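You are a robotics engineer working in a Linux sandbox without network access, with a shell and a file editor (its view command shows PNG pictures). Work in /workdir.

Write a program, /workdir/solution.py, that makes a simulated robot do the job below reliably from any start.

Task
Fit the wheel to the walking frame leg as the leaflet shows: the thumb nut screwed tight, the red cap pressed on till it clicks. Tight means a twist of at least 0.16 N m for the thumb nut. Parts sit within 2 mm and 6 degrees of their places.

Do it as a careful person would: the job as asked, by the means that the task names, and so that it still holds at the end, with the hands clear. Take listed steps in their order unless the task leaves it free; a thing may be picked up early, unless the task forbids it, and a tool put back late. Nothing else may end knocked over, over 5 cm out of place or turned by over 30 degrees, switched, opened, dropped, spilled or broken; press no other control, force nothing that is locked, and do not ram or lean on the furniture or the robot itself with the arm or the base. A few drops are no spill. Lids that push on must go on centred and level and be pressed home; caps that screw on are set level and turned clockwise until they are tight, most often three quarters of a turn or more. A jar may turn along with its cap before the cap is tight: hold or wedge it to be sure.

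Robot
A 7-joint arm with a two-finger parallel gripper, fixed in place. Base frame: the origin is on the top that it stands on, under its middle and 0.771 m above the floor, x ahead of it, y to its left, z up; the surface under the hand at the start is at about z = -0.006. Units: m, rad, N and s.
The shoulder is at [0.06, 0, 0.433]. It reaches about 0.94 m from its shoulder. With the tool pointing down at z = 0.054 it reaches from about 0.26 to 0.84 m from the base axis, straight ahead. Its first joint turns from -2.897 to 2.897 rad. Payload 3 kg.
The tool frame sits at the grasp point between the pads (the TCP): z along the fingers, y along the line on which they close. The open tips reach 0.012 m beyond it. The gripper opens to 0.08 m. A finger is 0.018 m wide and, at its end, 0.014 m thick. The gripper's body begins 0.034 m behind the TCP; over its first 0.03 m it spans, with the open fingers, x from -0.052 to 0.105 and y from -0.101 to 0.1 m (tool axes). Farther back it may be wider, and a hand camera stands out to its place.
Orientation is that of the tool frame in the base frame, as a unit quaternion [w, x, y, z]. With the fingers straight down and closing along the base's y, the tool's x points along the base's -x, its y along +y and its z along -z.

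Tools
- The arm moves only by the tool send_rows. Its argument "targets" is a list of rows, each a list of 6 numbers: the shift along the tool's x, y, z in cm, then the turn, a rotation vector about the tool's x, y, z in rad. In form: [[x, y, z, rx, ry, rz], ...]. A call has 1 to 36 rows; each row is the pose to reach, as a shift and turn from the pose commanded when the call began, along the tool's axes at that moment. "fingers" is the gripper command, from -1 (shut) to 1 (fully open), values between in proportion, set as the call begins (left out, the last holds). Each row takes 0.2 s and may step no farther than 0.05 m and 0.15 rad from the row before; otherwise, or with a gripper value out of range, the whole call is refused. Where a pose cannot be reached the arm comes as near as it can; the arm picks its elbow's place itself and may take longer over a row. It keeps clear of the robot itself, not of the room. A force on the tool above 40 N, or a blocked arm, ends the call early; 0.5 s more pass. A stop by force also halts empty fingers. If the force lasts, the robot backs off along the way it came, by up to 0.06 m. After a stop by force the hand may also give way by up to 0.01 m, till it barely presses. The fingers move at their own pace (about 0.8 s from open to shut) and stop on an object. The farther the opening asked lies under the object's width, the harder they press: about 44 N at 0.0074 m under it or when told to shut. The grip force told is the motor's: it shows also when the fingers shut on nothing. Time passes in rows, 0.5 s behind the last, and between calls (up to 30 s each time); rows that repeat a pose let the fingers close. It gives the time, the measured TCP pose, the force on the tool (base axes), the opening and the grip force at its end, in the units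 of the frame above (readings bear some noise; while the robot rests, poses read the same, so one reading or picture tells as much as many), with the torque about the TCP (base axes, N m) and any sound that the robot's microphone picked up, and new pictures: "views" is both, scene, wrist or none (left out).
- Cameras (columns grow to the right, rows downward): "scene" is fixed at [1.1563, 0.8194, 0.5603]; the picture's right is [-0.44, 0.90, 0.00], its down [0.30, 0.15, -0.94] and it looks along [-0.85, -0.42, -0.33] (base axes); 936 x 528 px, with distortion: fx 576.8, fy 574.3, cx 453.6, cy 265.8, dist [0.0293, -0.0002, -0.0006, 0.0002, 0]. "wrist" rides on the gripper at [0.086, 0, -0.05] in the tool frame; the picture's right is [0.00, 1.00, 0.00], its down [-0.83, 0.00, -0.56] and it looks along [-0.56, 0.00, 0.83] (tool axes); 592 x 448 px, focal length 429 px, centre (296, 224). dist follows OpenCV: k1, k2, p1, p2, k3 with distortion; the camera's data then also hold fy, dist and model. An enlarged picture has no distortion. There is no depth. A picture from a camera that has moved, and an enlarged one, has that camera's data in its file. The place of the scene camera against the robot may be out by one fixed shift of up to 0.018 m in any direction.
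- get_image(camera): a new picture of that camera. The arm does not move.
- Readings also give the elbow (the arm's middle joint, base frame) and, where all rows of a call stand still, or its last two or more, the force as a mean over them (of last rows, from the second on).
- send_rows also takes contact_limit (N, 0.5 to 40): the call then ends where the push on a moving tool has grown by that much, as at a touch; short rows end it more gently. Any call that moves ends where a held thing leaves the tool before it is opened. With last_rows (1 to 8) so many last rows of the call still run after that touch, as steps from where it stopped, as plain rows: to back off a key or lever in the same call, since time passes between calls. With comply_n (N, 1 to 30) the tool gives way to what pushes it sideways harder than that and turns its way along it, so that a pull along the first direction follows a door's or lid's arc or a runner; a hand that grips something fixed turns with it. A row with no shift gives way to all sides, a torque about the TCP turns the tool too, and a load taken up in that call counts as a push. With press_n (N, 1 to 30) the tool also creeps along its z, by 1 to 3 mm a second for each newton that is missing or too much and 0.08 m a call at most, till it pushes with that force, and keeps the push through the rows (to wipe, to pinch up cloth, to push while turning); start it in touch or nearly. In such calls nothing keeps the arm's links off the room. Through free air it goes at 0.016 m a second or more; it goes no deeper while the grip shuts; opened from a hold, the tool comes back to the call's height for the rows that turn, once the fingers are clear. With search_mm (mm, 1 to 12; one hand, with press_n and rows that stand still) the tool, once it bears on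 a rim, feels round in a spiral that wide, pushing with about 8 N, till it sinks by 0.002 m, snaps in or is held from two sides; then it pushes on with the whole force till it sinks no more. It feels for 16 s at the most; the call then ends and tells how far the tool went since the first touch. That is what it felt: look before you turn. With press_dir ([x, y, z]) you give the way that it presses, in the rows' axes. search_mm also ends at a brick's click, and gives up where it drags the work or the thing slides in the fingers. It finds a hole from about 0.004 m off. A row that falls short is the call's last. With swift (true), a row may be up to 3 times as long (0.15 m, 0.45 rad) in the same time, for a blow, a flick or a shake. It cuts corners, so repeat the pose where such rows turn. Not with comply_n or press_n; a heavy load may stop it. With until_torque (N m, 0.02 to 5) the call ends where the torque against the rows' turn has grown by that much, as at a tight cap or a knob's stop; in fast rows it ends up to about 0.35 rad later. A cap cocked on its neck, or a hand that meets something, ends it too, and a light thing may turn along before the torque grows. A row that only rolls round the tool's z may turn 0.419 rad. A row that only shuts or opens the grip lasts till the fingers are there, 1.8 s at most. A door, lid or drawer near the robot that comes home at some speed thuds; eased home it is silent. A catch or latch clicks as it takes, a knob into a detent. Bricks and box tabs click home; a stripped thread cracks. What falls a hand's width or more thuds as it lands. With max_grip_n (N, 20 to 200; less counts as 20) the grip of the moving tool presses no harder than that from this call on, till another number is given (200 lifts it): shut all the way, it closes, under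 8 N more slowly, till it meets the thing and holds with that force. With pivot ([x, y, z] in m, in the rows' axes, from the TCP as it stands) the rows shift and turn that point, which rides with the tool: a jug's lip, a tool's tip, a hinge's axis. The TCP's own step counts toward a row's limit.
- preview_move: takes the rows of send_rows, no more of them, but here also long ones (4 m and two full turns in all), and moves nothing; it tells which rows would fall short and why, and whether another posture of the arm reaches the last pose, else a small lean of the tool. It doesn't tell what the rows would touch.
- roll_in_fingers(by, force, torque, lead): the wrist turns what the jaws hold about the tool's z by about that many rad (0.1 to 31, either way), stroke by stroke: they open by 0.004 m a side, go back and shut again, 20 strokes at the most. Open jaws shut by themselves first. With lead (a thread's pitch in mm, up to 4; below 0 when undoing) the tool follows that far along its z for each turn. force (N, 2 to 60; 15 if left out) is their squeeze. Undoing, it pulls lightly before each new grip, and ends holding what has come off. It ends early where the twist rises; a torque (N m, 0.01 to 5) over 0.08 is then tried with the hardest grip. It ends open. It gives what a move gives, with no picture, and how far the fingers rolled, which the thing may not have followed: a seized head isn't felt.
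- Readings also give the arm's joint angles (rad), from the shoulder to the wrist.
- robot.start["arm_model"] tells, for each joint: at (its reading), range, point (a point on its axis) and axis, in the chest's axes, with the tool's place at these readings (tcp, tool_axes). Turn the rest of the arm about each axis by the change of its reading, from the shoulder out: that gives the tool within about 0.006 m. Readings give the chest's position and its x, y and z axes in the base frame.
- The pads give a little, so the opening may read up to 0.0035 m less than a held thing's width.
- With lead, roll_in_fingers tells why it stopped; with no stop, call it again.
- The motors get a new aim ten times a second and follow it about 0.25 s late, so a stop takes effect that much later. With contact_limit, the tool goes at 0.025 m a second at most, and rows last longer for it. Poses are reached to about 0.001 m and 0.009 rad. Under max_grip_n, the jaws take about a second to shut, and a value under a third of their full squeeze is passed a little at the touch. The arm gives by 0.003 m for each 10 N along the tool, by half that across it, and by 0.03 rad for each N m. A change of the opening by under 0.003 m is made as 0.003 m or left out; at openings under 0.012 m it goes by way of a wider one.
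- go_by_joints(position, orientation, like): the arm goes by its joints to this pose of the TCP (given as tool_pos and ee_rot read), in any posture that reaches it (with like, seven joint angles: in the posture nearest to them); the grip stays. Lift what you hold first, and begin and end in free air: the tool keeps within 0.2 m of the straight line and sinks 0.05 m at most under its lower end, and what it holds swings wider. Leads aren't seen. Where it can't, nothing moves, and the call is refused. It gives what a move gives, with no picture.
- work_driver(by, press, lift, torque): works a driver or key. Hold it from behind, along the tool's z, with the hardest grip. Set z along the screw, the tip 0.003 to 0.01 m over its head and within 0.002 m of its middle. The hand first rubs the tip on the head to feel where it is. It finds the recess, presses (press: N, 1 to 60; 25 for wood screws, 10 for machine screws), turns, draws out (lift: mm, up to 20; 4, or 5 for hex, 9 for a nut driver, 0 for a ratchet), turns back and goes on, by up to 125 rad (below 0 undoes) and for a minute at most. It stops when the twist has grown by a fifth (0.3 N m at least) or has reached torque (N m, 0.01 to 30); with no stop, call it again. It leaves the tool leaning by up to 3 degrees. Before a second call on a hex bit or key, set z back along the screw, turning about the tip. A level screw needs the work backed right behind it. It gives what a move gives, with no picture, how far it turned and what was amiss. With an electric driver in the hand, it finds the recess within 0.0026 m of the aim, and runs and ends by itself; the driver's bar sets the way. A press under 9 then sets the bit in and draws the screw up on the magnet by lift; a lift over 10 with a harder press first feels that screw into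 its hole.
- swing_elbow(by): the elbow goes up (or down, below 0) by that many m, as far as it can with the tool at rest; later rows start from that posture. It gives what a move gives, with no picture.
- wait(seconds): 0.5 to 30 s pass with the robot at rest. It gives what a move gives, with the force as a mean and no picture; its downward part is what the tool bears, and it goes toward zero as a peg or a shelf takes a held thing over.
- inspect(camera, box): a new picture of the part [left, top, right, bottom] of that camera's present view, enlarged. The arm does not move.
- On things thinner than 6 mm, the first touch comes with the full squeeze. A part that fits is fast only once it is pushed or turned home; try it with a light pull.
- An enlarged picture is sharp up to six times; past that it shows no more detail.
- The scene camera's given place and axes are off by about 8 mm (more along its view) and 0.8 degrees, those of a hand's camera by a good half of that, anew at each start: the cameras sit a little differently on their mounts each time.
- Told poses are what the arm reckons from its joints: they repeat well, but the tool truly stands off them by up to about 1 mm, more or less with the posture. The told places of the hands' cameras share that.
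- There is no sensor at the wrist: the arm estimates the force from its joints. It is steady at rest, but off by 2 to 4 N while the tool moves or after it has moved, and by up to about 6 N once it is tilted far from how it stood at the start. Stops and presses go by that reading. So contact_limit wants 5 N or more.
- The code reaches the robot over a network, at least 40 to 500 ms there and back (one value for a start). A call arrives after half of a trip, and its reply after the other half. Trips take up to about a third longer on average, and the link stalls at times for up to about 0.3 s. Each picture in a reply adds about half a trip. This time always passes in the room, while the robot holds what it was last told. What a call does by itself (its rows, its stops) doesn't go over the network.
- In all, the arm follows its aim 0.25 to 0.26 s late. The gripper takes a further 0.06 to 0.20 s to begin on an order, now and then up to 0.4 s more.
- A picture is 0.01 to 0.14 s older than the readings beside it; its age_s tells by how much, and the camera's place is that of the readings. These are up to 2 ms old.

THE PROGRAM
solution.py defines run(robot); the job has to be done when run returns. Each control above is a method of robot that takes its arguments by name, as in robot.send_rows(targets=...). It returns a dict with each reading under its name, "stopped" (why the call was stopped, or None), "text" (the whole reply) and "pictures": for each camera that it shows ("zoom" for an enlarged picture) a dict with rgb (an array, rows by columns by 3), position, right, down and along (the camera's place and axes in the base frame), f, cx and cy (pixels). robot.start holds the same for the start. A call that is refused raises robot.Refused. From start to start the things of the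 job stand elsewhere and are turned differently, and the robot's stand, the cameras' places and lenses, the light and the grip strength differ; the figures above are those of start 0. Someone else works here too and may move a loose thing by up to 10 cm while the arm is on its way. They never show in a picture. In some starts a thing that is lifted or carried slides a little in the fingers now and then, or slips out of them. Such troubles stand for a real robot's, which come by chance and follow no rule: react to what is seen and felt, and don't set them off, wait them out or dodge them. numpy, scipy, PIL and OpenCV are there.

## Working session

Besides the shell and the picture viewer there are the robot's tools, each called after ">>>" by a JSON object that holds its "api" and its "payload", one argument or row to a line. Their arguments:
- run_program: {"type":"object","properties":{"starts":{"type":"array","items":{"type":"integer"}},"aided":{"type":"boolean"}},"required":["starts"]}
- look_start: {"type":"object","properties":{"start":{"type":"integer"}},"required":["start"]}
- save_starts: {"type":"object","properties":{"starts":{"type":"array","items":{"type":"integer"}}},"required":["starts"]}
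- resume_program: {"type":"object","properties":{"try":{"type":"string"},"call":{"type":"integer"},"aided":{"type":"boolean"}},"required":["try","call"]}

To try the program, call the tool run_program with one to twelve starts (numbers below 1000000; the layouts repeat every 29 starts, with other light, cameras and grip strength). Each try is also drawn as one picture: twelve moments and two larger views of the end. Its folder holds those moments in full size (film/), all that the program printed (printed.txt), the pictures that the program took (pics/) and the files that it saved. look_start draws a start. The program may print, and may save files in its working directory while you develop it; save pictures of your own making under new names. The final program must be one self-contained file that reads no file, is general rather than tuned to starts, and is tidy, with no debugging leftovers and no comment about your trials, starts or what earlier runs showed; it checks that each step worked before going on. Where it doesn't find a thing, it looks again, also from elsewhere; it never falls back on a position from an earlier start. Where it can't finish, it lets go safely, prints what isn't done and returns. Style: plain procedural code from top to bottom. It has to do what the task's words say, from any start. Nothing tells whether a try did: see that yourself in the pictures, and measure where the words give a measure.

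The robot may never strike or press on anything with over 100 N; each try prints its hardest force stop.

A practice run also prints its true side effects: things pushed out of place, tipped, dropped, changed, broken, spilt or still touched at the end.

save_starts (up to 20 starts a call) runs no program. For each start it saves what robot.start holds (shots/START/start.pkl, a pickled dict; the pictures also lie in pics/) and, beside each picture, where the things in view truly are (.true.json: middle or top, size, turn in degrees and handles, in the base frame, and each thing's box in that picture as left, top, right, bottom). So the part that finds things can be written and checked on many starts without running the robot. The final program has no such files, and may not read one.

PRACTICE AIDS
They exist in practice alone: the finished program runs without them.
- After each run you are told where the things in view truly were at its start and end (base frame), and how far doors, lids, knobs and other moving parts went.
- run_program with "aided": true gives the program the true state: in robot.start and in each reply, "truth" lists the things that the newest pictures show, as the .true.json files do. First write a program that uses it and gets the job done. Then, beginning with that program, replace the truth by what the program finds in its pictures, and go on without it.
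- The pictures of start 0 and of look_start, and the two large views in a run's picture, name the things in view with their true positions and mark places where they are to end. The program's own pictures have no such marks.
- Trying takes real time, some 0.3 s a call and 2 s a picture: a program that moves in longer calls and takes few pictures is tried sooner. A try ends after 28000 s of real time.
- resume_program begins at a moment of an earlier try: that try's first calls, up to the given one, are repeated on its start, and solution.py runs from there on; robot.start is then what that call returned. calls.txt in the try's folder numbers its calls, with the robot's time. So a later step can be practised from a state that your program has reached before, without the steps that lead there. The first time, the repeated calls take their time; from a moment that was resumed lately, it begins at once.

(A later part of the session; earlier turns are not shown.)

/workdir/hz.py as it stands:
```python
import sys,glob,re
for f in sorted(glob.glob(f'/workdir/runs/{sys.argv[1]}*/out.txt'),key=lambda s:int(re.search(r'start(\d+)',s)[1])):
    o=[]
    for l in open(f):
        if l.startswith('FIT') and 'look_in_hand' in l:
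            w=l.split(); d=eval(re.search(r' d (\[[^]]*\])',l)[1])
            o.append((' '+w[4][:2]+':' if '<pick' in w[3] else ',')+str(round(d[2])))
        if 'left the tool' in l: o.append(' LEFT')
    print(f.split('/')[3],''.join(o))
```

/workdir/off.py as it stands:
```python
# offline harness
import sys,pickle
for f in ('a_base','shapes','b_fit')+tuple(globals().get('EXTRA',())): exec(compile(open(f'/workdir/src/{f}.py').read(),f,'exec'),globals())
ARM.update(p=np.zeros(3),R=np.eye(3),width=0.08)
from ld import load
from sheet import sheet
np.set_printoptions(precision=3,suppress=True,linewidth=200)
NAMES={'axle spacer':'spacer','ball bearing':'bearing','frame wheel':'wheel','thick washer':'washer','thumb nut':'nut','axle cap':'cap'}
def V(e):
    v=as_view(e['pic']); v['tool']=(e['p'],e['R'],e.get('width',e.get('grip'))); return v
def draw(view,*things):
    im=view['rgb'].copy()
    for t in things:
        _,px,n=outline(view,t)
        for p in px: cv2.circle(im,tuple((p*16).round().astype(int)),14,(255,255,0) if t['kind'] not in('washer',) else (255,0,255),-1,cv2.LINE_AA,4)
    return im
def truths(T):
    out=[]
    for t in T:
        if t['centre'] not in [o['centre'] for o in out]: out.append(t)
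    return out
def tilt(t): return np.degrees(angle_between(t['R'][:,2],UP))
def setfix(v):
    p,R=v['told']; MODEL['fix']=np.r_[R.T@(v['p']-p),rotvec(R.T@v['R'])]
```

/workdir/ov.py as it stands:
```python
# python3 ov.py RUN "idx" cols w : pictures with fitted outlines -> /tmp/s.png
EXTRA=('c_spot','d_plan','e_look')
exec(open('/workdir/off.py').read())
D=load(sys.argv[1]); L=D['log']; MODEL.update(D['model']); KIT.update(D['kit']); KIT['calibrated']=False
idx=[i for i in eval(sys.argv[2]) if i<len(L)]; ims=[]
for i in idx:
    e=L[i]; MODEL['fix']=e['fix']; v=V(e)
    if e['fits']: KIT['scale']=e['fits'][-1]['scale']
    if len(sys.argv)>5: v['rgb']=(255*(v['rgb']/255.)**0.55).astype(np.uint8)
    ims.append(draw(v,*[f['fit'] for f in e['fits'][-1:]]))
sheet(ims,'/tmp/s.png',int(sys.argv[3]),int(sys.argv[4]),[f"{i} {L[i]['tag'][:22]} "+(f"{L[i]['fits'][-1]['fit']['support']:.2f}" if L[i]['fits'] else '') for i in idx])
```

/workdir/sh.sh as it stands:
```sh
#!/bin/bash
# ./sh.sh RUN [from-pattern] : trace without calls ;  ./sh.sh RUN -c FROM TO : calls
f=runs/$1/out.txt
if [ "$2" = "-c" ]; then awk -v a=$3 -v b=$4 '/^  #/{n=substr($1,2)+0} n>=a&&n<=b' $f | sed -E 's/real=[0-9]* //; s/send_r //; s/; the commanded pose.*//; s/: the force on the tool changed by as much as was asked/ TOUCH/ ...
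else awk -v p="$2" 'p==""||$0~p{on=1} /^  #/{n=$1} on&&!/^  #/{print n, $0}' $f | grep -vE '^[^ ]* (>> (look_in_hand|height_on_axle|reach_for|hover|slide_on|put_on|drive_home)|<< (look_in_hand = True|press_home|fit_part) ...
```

```bash
cd /workdir && cp -r src /tmp/src_021; python3 sm.py 021 | cut -c1-520; python3 hz.py 021; ./sh.sh 021_start61 -c 285 331 | cut -c1-230
```

```text
43: see_a | spa#55 h-0.1 | bea#79 h37.2 press h0.4 | whe#138 h-0.2 | bea#175 h18.1 press h0.4 | was#228 h-0.1 | nut#249 #260 THUD #260 LEFT #260hover=F lost #265put_on_axle=F h9.8 screw h0.3 | cap#310 put_d #349 SNAP h0.4
45: see_a | spa#51 h0.2 | bea#77 h29.7 press h-0.0 | whe#138 put_d h-0.3 | bea#190 h12.2 press #238 FSTOP h-0.1 | was#243 h0.1 | nut#262 put_d #287pick=F h9.5 screw h0.0 | cap#322 #345 SNAP h0.3
46: see_a | spa#53 put_d #79 THUD #79 LEFT #79hover=F lost #83put_on_axle=F h-1.9 | bea#108 low(35 fit_lying@reac bearing 0.06) lost #117pick=F lost #127 LEFT #132pick=F h27.0 press h-0.1 | whe#186 put_d h-0.1 | bea#237 h8.3 press h0.1 | was#289 h-0.4 | nut#311 h10.6 screw h0.2 | cap#353 #374 SNAP h0.0
47: see_a | spa#51 h-0.9 | bea#77 h27.9 press h-0.4 | whe#141 put_d put_d #201 LEFT lost #206pick=F h-1.0 | bea#240 h5.9 press h-0.6 | was#297 h-1.0 | nut#320 h8.0 screw h-0.3 | cap#360 put_d #400 SNAP h-0.3
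48: see_a | spa#55 low(19 fit_lying@reac spacer 0.11) lost #68pick=F h-1.0 | bea#93 h26.2 press h0.0 | whe#152 put_d h-0.3 | bea#209 h17.3 press h7.1 press h-0.1 | was#276 h-0.4 | nut#295 h9.1 screw h0.1 | cap#337 #352 SNAP h0.1
58: see_a | spa#53 peck h0.4 | bea#86 h24.6 press h0.4 | whe#143 h-0.0 | bea#182 h7.5 press h-0.2 | was#237 h-0.1 | nut#261 h10.0 screw h-0.1 | cap#298 #321 SNAP h0.7
59: see_a | spa#53 low(25 height_on spacer 0.55) h-0.1 | bea#83 h24.8 press h0.4 | whe#141 h-0.4 | bea#174 h7.9 press h0.6 | was#227 h-0.7 | nut#252 put_d h7.6 screw h-0.1 | cap#305 #331 SNAP h0.6
60: see_a | spa#51 h0.6 | bea#78 #90 THUD #90 LEFT #90hover=F lost #94put_on_axle=F h28.4 press h-0.3 | whe#147 h-0.6 | bea#179 h8.3 press h0.1 | was#234 h-0.6 | nut#257 h9.1 screw h-0.4 | cap#297 #322 SNAP h-0.1
61: see_a | spa#50 h0.4 | bea#75 h29.4 press h21.2 press h-0.0 | whe#159 put_d put_d h-0.7 | bea#241 h8.9 press h-0.4 | was#297 #308 LEFT #308hover=F lost #313put_on_axle=F put_d put_d
62: see_a | spa#53 h-0.1 | bea#78 h39.7 press h-0.2 | whe#139 low(47 fit_lying@reac wheel 0.22) lost #162pick=F h-0.3 | bea#199 h8.4 press h-0.4 | was#250 h0.0 | nut#272 h9.5 screw h-0.0 | cap#312 #331 SNAP h0.4
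67: see_a | spa#53 low(25 height_on spacer 0.4) h-0.7 | bea#82 low(26 fit_lying@reac bearing 0.06) lost #91pick=F h23.8 press h0.7 | whe#156 put_d h0.3 | bea#212 h7.5 press h0.6 | was#265 h-0.1 | nut#284 h8.7 screw h0.8 | cap#322 #348 SNAP h0.7
70: see_a | spa#53 h-1.7 | bea#80 h27.4 press h0.4 | whe#137 put_d put_d put_d put_d put_d put_d put_d put_d put_d h-0.4 | bea#316 #322 OOR #323 OOR #324 OOR #325pick=F #333 OOR #335 OOR #336pick=F put_d h10.7 press h0.4 | was#405 h-0.6 | nut#430 put_d h8.1 screw h-0.1 | cap#482 put_d #522 SNAP h0.3
021_start43  sp:0,0 be:0,0 wh:0,0 be:0,0 wa:0,0 nu:0 LEFT nu:0,0 ca:2,0 ca:0,0
021_start45  sp:0,0 be:0,0 ca:1,0 wh:0,0 be:0,0 wa:0,0 nu:-1,1 nu:0,0 ca:0,0
021_start46  sp:0,0 sp:0 LEFT sp:0,0 LEFT be:0,0 ca:0,0 wh:0,0 be:-1,0 wa:0,0 nu:0,0 ca:0,0
021_start47  sp:0,0 be:0,0 nu:0,0 ca:0,0 LEFT wh:1,0 be:0,0 wa:0,0 nu:0,0 ca:1,0 ca:0,0
021_start48  sp:1,-1,0 be:0,0 ca:1,-1 wh:1,-1 be:0,0 wa:0,0 nu:0,0 ca:1,0
021_start58  sp:2,1,1 be:0,0 wh:0,0 be:0,0 wa:0,0 nu:0,-1 ca:0,0
021_start59  sp:1,-1 be:0,0 wh:0,0 be:0,0 wa:0,0 nu:0,0 nu:0,0 ca:0,0
021_start60  sp:0,0 be:0 LEFT be:0,0 wh:0,0 be:0,-1,0 wa:0,0 nu:1,0 ca:1,0
021_start61  sp:0,0 be:0,0 nu:0,0 ca:0,0 wh:0,0 be:0,0 wa:1 LEFT wa:0
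021_start62  sp:0,0 be:0,0 wh:1,-1 be:0,0 wa:1,-1 nu:0,0 ca:0,0
021_start67  sp:1,0 be:0,0 ca:1,0 wh:0,0 be:0,0 wa:0,0 nu:0,0 ca:1,0
021_start70  sp:0,0 be:0,0 ca:2,0 ca:1,0 ca:1,0 ca:1,0 ca:1,0 ca:1,0 ca:1,1 ca:1,0 ca:1,0 wh:0,0 be:0,0 be:0,0 wa:0,0 nu:0,0 nu:0,0 ca:1,0 ca:1,1
  #285 move<push<press_home<drive_home t=329.4 [0.2229, 0.4604, 0.0957] F [2.2, -0.5, 3.5] Mz 0.29 w 0.0132 {'lim': 32.0} 
  #286 move<push<press_home<drive_home t=330.4 [0.2229, 0.4611, 0.0947] F [0.6, -2.8, 11.6] Mz 0.27 w 0.0132 {'lim': 28.6} 
  #287 move<push<press_home<drive_home t=331.4 [0.223, 0.4613, 0.094] F [-1.9, -4.3, 19.4] Mz 0.28 w 0.0132 {'lim': 20.5} 
  #288 move<push<press_home<drive_home t=332.4 [0.223, 0.4617, 0.0917] F [0.2, -2.3, 19.5] Mz 0.43 w 0.0132 {'lim': 12.7} 
  #289 move<push<press_home<drive_home t=333.3 [0.223, 0.4613, 0.0872] F [-1.3, 1.7, 19.5] Mz 0.37 w 0.0132 {'lim': 12.6} 
  #290 move<push<press_home<drive_home t=334.3 [0.2232, 0.4611, 0.0857] F [-3.4, 1.1, 26.1] Mz 0.3 w 0.0132 {'lim': 12.6} 
  #291 move<push<press_home<drive_home t=335.4 [0.2236, 0.4607, 0.0857] F [-1.6, -0.2, 4.7] Mz 0.2 w 0.013 {'lim': 6.0} stopped in row 1 TOUCH
  #292 move<press_home<drive_home<fit_part t=336.5 [0.2232, 0.4602, 0.1244] F [0.4, 0.1, 1.2] Mz 0.19 w 0.0132 {} 
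<< press_home = None
>> height_on_axle bearing -33.6
  #293 move<travel<look_at_axle<height_on_axle t=337.6 [0.2229, 0.4602, 0.1618] F [-1.0, 1.7, -0.3] Mz 0.07 w 0.0132 {} 
  #294 move<sweep<travel<look_at_axle t=338.4 [0.2129, 0.4595, 0.1616] F [-0.2, 0.5, 0.1] Mz 0.22 w 0.0132 {} 
  #295 move<travel<look_at_axle<height_on_axle t=339.2 [0.2124, 0.4591, 0.1554] F [0.3, 0.0, 1.3] Mz 0.19 w 0.0132 {} 
  #296 picture 72 close_picture<look_at_axle<height_on_axle<drive_home
FIT pic 72 fit_axle<look_at_axle<height_on_axle axle sup 0.83 p [0.2229 0.4607 0.1026] tilt 0.2 d [-0.1, 0.1, -0.0]  cpu 0.0
  #297 picture 73 close_picture<height_on_axle<drive_home<fit_part
FIT pic 73 height_on_axle<drive_home<fit_part bearing sup 0.77 p [0.2229 0.4607 0.0692] tilt 0.1 d [0.1, 0.0, -16.9]  cpu 0.1
<< height_on_axle = -0.0004072
<< drive_home = True
<< fit_part = None
>> fit_part washer -27.9 2.5
>> pick <washer [0.357  0.4854 0.0057]> .
>> reach_for <washer [0.357  0.4854 0.0057]> .
  #298 set_jaws<reach_for<pick<fit_part t=340.8 [0.2127, 0.459, 0.1555] F [0.4, 0.2, 1.4] Mz 0.19 w 0.0312 {'fingers': -0.213} 
  #299 move<travel<reach_for<pick t=342.6 [0.3581, 0.4849, 0.0594] F [-0.8, 0.3, 0.2] Mz 0.2 w 0.0312 {} 
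  #300 picture 74 close_picture<reach_for<pick<fit_part
FIT pic 74 fit_lying<reach_for<pick washer sup 0.87 p [0.3565 0.4855 0.0049] tilt 0.5 d [-0.4, 0.1, -0.8]  cpu 0.2
  #301 move<settle<reach_for<pick t=343.9 [0.3563, 0.485, 0.0598] F [-0.6, 0.6, 1.6] Mz 0.33 w 0.0312 {} 
<< reach_for = <washer [0.3565 0.4855 0.0049]> <plan cost 0.90 p [0.3565 0.4855 0.0137] yaw -15 lean 0>
  #302 move<feel<ease<pick t=346.7 [0.3563, 0.4855, 0.018] F [1.3, 0.5, 1.5] Mz 0.19 w 0.0312 {'lim': 7} 
  #303 move<ease<pick<fit_part t=348.2 [0.3562, 0.486, 0.0137] F [0.2, 0.3, 2.1] Mz 0.19 w 0.0312 {'lim': 7} 
  #304 set_jaws<pick<fit_part t=349.6 [0.3563, 0.4861, 0.0139] F [0.2, 0.5, 2.5] Mz 0.18 w 0.0211 {'fingers': -1.0} 
  #305 move<pick<fit_part t=350.8 [0.3562, 0.4855, 0.0197] F [-0.1, -0.5, 1.1] Mz -0.1 w 0.0211 {} 
  #306 move<pick<fit_part t=352.0 [0.3567, 0.4857, 0.0627] F [0.0, -0.6, 0.2] Mz 0.03 w 0.0211 {} 
>> look_in_hand
  #307 picture 75 close_picture<look_in_hand<pick<fit_part
FIT pic 75 look_in_hand<pick<fit_part washer sup 0.82 p [0.3571 0.4858 0.055 ] tilt 0.4 d [0.2, 0.7, 1.3]  cpu 0.1
<< look_in_hand = True
   held [ 0.4268 -0.1698  7.6689] axis [-0.0062  0.0065 -1.    ]
<< pick = True
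>> put_on_axle washer -27.9 2.5
>> hover .
  #308 move<travel<look_at_axle<hover t=353.2 [0.3, 0.4735, 0.0997] F [-0.7, 1.3, 0.3] Mz 0.2 w 0.0 {} stopped in row 3: the held thing left the tool
<< hover = False
>> lost .
>> search .
  #309 move<travel<go_and_see<search t=354.4 [0.2997, 0.4735, 0.1618] F [0.3, 0.3, -0.2] Mz 0.06 w 0.0 {} 
  #310 go_by_ sweep<travel<go_and_see<search t=357.6 [0.3154, 0.5055, 0.1962] F [0.3, 0.0, -0.5] Mz 0.04 w 0.0 {} 
  #311 set_jaws<search<lost<put_on_axle t=359.4 [0.3159, 0.506, 0.1962] F [0.8, 0.6, -0.3] Mz 0.08 w 0.0799 {'fingers': 1.0} 
  #312 picture 76 wide_picture<scan<search<lost
  #313 picture 77 close_picture<scan<search<lost
FIT pic 77 fit_lying<scan<search washer sup 0.79 p [0.3411 0.4819 0.0017] tilt 22.1 d [0.7, 0.2, -4.6]  cpu 0.2
<< search = None
<< lost = None
<< put_on_axle = False
>> pick <washer [0.3411 0.4819 0.0017]> .
>> reach_for <washer [0.3411 0.4819 0.0017]> .
  #314 set_jaws<reach_for<pick<fit_part t=361.4 [0.3159, 0.506, 0.1961] F [0.7, 0.6, -0.4] Mz 0.09 w 0.031 {'fingers': -0.213} 
  #315 go_by_ sweep<travel<reach_for<pick t=364.5 [0.3414, 0.482, 0.1616] F [-1.0, 1.1, 0.8] Mz 0.17 w 0.031 {} 
  #316 move<travel<reach_for<pick t=365.9 [0.3409, 0.4818, 0.0558] F [-2.3, 0.6, 0.0] Mz 0.15 w 0.031 {} 
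  #317 picture 78 close_picture<reach_for<pick<fit_part
FIT pic 78 fit_lying<reach_for<pick washer sup 0.83 p [0.3406 0.4819 0.0012] tilt 22.1 d [-0.5, -0.1, -0.5]  cpu 0.2
  #318 move<travel<reach_for<pick t=367.8 [0.3399, 0.482, 0.1618] F [-0.4, 0.2, 1.8] Mz -0.06 w 0.031 {} 
  #319 go_by_ sweep<travel<reach_for<pick t=369.7 [0.3395, 0.4821, 0.1615] F [-0.9, 0.0, 0.8] Mz 0.15 w 0.031 {} 
  #320 move<travel<reach_for<pick t=371.1 [0.3399, 0.4817, 0.058] F [-0.5, 0.9, -0.3] Mz -0.03 w 0.031 {} 
  #321 picture 79 close_picture<reach_for<pick<fit_part
FIT pic 79 fit_lying<reach_for<pick washer sup 0.84 p [0.3403 0.4817 0.0013] tilt 22.1 d [-0.3, -0.2, 0.1]  cpu 0.2
<< reach_for = <washer [0.3403 0.4817 0.0013]> <plan cost 3.02 p [0.3367 0.4808 0.0123] yaw 13 lean -4>
  #322 move<feel<ease<pick t=374.2 [0.3367, 0.4807, 0.0166] F [0.5, 1.1, 0.8] Mz 0.24 w 0.031 {'lim': 7} 
  #323 move<ease<pick<fit_part t=375.8 [0.3356, 0.4807, 0.0126] F [0.4, 0.1, 0.3] Mz 0.36 w 0.031 {'lim': 7} 
  #324 set_jaws<pick<fit_part t=377.3 [0.3356, 0.4808, 0.0128] F [0.4, 0.2, 0.5] Mz 0.36 w 0.0209 {'fingers': -1.0} 
  #325 move<pick<fit_part t=378.3 [0.3338, 0.4802, 0.0178] F [1.6, 0.8, -0.8] Mz 0.04 w 0.0209 {} 
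  #326 move<pick<fit_part t=379.5 [0.3394, 0.4812, 0.0612] F [0.1, 0.2, 0.5] Mz 0.06 w 0.0209 {} 
>> look_in_hand
  #327 picture 80 close_picture<look_in_hand<pick<fit_part
FIT pic 80 look_in_hand<pick<fit_part washer sup 0.72 p [0.3447 0.4827 0.0502] tilt 22.5 d [0.7, 0.6, 0.5]  cpu 0.1
<< look_in_hand = True
   held [ 6.2727 -0.121  10.6289] axis [-0.445  -0.0086 -0.8955]
<< pick = True
>> put_down
>> let_go
>> put_down
  #328 move<feel<let_go t=388.5 [0.3399, 0.4813, 0.0135] F [-0.6, -0.9, 0.5] Mz 0.27 w 0.0209 {'lim': 5} stopped in row 15 TOUCH
  #329 move<feel<let_go t=389.5 [0.3399, 0.4813, 0.0135] F [-0.3, -1.9, 0.4] Mz 0.23 w 0.0209 {'lim': 5} stopped in row 2 TOUCH
  #330 set_jaws<let_go t=390.7 [0.3398, 0.4813, 0.0134] F [0.1, -1.5, -0.4] Mz 0.23 w 0.0308 {'fingers': -0.228} 
  #331 move<let_go t=393.5 [0.339, 0.4812, 0.2163] F [0.2, -0.4, -0.6] Mz 0.15 w 0.0308 {} 
<< let_go = None
```

```bash
cd /workdir && ./sh.sh 021_start46 -c 118 134 | cut -c1-210; echo; ./sh.sh 021_start45 -c 276 288 | cut -c1-210; echo; ./sh.sh 021_start70 "fit_part wheel" | grep -E "reach_for =" | head -14
```

```text
  #118 set_jaws<reach_for<pick<fit_part t=164.5 [0.446, -0.0656, 0.2064] F [-0.4, 0.7, -1.5] Mz -0.15 w 0.0343 {'fingers': -0.145} 
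  #119 go_by_ sweep<travel<reach_for<pick t=166.7 [0.4712, -0.0614, 0.1613] F [-0.1, 0.6, 1.0] Mz 0.12 w 0.0343 {} 
  #120 move<travel<reach_for<pick t=168.2 [0.4712, -0.0619, 0.0534] F [0.2, 0.2, 0.2] Mz 0.1 w 0.0343 {} 
  #121 picture 38 close_picture<reach_for<pick<fit_part
FIT pic 38 fit_lying<reach_for<pick bearing sup 0.80 p [ 0.4713 -0.0615 -0.0002] tilt 0.1 d [0.3, 0.1, 0.3]  cpu 0.2
<< reach_for = <bearing [ 0.4713 -0.0615 -0.0002]> <plan cost 0.02 p [ 0.4713 -0.0615  0.0093] yaw 180 lean 0>
  #122 move<feel<ease<pick t=171.5 [0.4709, -0.061, 0.0151] F [0.4, -0.9, 1.0] Mz 0.22 w 0.0343 {'lim': 7} 
  #123 move<ease<pick<fit_part t=173.4 [0.4716, -0.0615, 0.0088] F [-0.2, 0.5, 1.0] Mz 0.28 w 0.0343 {'lim': 7} 
  #124 set_jaws<pick<fit_part t=174.8 [0.4716, -0.0615, 0.009] F [-0.3, 0.5, 1.0] Mz 0.25 w 0.0237 {'fingers': -1.0} 
  #125 move<pick<fit_part t=175.9 [0.4714, -0.0615, 0.0148] F [-0.2, -0.1, 0.2] Mz 0.01 w 0.0237 {} 
  #126 move<pick<fit_part t=177.3 [0.4711, -0.0614, 0.0588] F [-0.2, -0.5, -0.9] Mz 0.0 w 0.0124 {} 
>> lost .
>> search .
  #127 move<travel<go_and_see<search t=178.0 [0.4715, -0.0613, 0.06] F [0.2, -0.7, -0.2] Mz -0.01 w 0.0 {} stopped in row 1: the held thing left the tool
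  #128 move<travel<go_and_see<search t=179.5 [0.4707, -0.0616, 0.1614] F [-0.7, -0.4, -0.6] Mz -0.04 w 0.0 {} 
  #129 go_by_ sweep<travel<go_and_see<search t=181.6 [0.5049, -0.0374, 0.2064] F [-0.4, -0.7, -1.5] Mz -0.1 w 0.0 {} 
  #130 set_jaws<search<lost<pick t=183.6 [0.5049, -0.0377, 0.2062] F [-0.6, -0.4, -1.6] Mz -0.09 w 0.0798 {'fingers': 1.0} 
  #131 picture 39 wide_picture<scan<search<lost
  #132 picture 40 close_picture<scan<search<lost
FIT pic 40 fit_lying<scan<search bearing sup 0.86 p [ 0.47   -0.0633 -0.0003] tilt 3.4 d [0.4, -0.1, -0.1]  cpu 0.2
<< search = None
<< lost = None
<< pick = False
>> pick <bearing [ 0.47   -0.0633 -0.0003]> .
>> reach_for <bearing [ 0.47   -0.0633 -0.0003]> .
  #133 set_jaws<reach_for<pick<fit_part t=186.5 [0.5049, -0.0377, 0.2062] F [-0.6, -0.5, -1.5] Mz -0.08 w 0.0345 {'fingers': -0.145} 
  #134 go_by_ sweep<travel<reach_for<pick t=188.7 [0.4703, -0.0633, 0.1616] F [0.2, 0.3, 0.7] Mz -0.01 w 0.0345 {} 

  #276 move<ease<put_down<fit_part t=353.4 [0.1732, 0.7023, 0.0128] F [-0.9, 1.0, 0.0] Mz 0.13 w 0.0312 {'lim': 5} stops so far: 1, the hardest at 40 N / stopped in row 6 TOUCH
  #277 set_jaws<put_down<fit_part t=354.7 [0.1731, 0.7024, 0.0128] F [-1.2, 1.5, -0.3] Mz 0.15 w 0.041 {'fingers': 0.03} stops so far: 1, the hardest at 40 N
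  #278 move<put_down<fit_part t=356.1 [0.1732, 0.7022, 0.0578] F [-0.3, 1.6, -0.7] Mz 0.04 w 0.0413 {} stops so far: 1, the hardest at 40 N
<< put_down = None
>> pick <nut [0.1741 0.7029 0.0028]> .
>> reach_for <nut [0.1741 0.7029 0.0028]> .
  #279 move<travel<reach_for<pick t=357.8 [0.173, 0.7023, 0.1604] F [-0.6, 0.9, -0.3] Mz 0.0 w 0.0413 {} stops so far: 1, the hardest at 40 N
  #280 go_by_ sweep<travel<reach_for<pick t=362.7 [0.1742, 0.7034, 0.1605] F [-1.2, 3.5, 0.3] Mz -0.09 w 0.0413 {} stops so far: 1, the hardest at 40 N
  #281 move<travel<reach_for<pick t=364.9 [0.1732, 0.7032, 0.0555] F [-0.9, 0.3, 0.9] Mz 0.14 w 0.0413 {} stops so far: 1, the hardest at 40 N
  #282 picture 74 close_picture<reach_for<pick<fit_part
FIT pic 74 fit_lying<reach_for<pick nut sup 0.80 p [0.1737 0.7024 0.002 ] tilt 0.4 d [-0.4, -0.6, -0.8]  cpu 0.3
<< reach_for = <nut [0.1737 0.7024 0.002 ]> <plan cost 0.29 p [0.1737 0.7024 0.0101] yaw 45 lean 0>
  #283 move<feel<ease<pick t=369.2 [0.174, 0.7015, 0.0153] F [-1.1, 1.6, 1.1] Mz 0.13 w 0.0413 {'lim': 7} stops so far: 1, the hardest at 40 N
  #284 move<ease<pick<fit_part t=370.9 [0.1738, 0.702, 0.0149] F [-0.9, 1.7, 1.3] Mz 0.12 w 0.0413 {'lim': 7} stops so far: 1, the hardest at 40 N / stopped in row 5 TOUCH
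  #285 move<feel<ease<pick t=371.8 [0.1739, 0.702, 0.0159] F [-0.9, 1.7, 0.7] Mz 0.12 w 0.0413 {'lim': 7} stops so far: 1, the hardest at 40 N
  #286 move<ease<pick<fit_part t=373.4 [0.1734, 0.7025, 0.0151] F [-1.7, 0.8, 1.3] Mz 0.1 w 0.0413 {'lim': 7} stops so far: 1, the hardest at 40 N / stopped in row 4 TOUCH
  #287 move<pick<fit_part t=374.4 [0.1744, 0.7016, 0.0545] F [-0.2, 1.4, 0.0] Mz -0.13 w 0.0413 {} stops so far: 1, the hardest at 40 N
<< pick = False
>> pick <nut [0.1737 0.7024 0.002 ]> .
>> reach_for <nut [0.1737 0.7024 0.002 ]> .
  #288 move<travel<reach_for<pick t=376.3 [0.1807, 0.7045, 0.0568] F [-1.7, 0.6, 0.5] Mz 0.01 w 0.0413 {} stops so far: 1, the hardest at 40 N

#155 << reach_for = <cap [0.2329 0.5544 0.0003]> <plan cost 0.06 p [0.2329 0.5544 0.0103] yaw -60 lean 0>
#172 << reach_for = <cap [0.2529 0.5773 0.0006]> <plan cost 0.00 p [0.2529 0.5773 0.0103] yaw -57 lean -0>
#188 << reach_for = <cap [0.2525 0.5784 0.0008]> <plan cost 0.00 p [0.2525 0.5784 0.0103] yaw -64 lean -0>
#204 << reach_for = <cap [0.2526 0.5779 0.0009]> <plan cost 0.00 p [0.2526 0.5779 0.0104] yaw -60 lean -0>
#220 << reach_for = <cap [0.2528 0.578  0.0007]> <plan cost 0.01 p [0.2528 0.578  0.01  ] yaw -50 lean -0>
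#236 << reach_for = <cap [0.2519 0.5785 0.0007]> <plan cost 0.01 p [0.2519 0.5785 0.0101] yaw -53 lean -0>
#252 << reach_for = <cap [0.2528 0.5782 0.0006]> <plan cost 0.00 p [0.2528 0.5781 0.0102] yaw -62 lean -0>
#268 << reach_for = <cap [0.2523 0.5776 0.0006]> <plan cost 0.01 p [0.2523 0.5776 0.0103] yaw -55 lean -0>
#284 << reach_for = <cap [0.2522 0.5788 0.0008]> <plan cost 0.01 p [0.2522 0.5788 0.0105] yaw -64 lean -0>
#299 << reach_for = <wheel [0.4006 0.6014 0.0114]> <plan cost 0.00 p [0.4006 0.6014 0.033 ] yaw -75 lean 0>
#321 << reach_for = <bearing [ 0.17    0.2032 -0.0017]> <plan cost 2.18 p [0.1704 0.2038 0.01  ] yaw 60 lean -26>
#331 << reach_for = <bearing [ 0.1701  0.2035 -0.0017]> <plan cost 2.84 p [0.1724 0.2036 0.0103] yaw 1 lean -26>
#343 << reach_for = <bearing [ 0.1702  0.2034 -0.0018]> <plan cost 2.92 p [0.1746 0.2046 0.0105] yaw -165 lean 43>
#357 << reach_for = <bearing [ 0.2229  0.2369 -0.0017]> <plan cost 0.15 p [0.2229 0.2369 0.0072] yaw 165 lean 0>
```

```bash
cd /workdir && python3 ov.py 021_start61 "76,77,79,80" 2 500 && cp /tmp/s.png /tmp/s1.png && python3 ov.py 021_start67 "25" 1 600
```

```text
Traceback (most recent call last):
  File "/workdir/ov.py", line 5, in <module>
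    idx=[i for i in eval(sys.argv[2]) if i<len(L)]; ims=[]
                    ~~~~^^^^^^^^^^^^^
TypeError: 'int' object is not iterable
```

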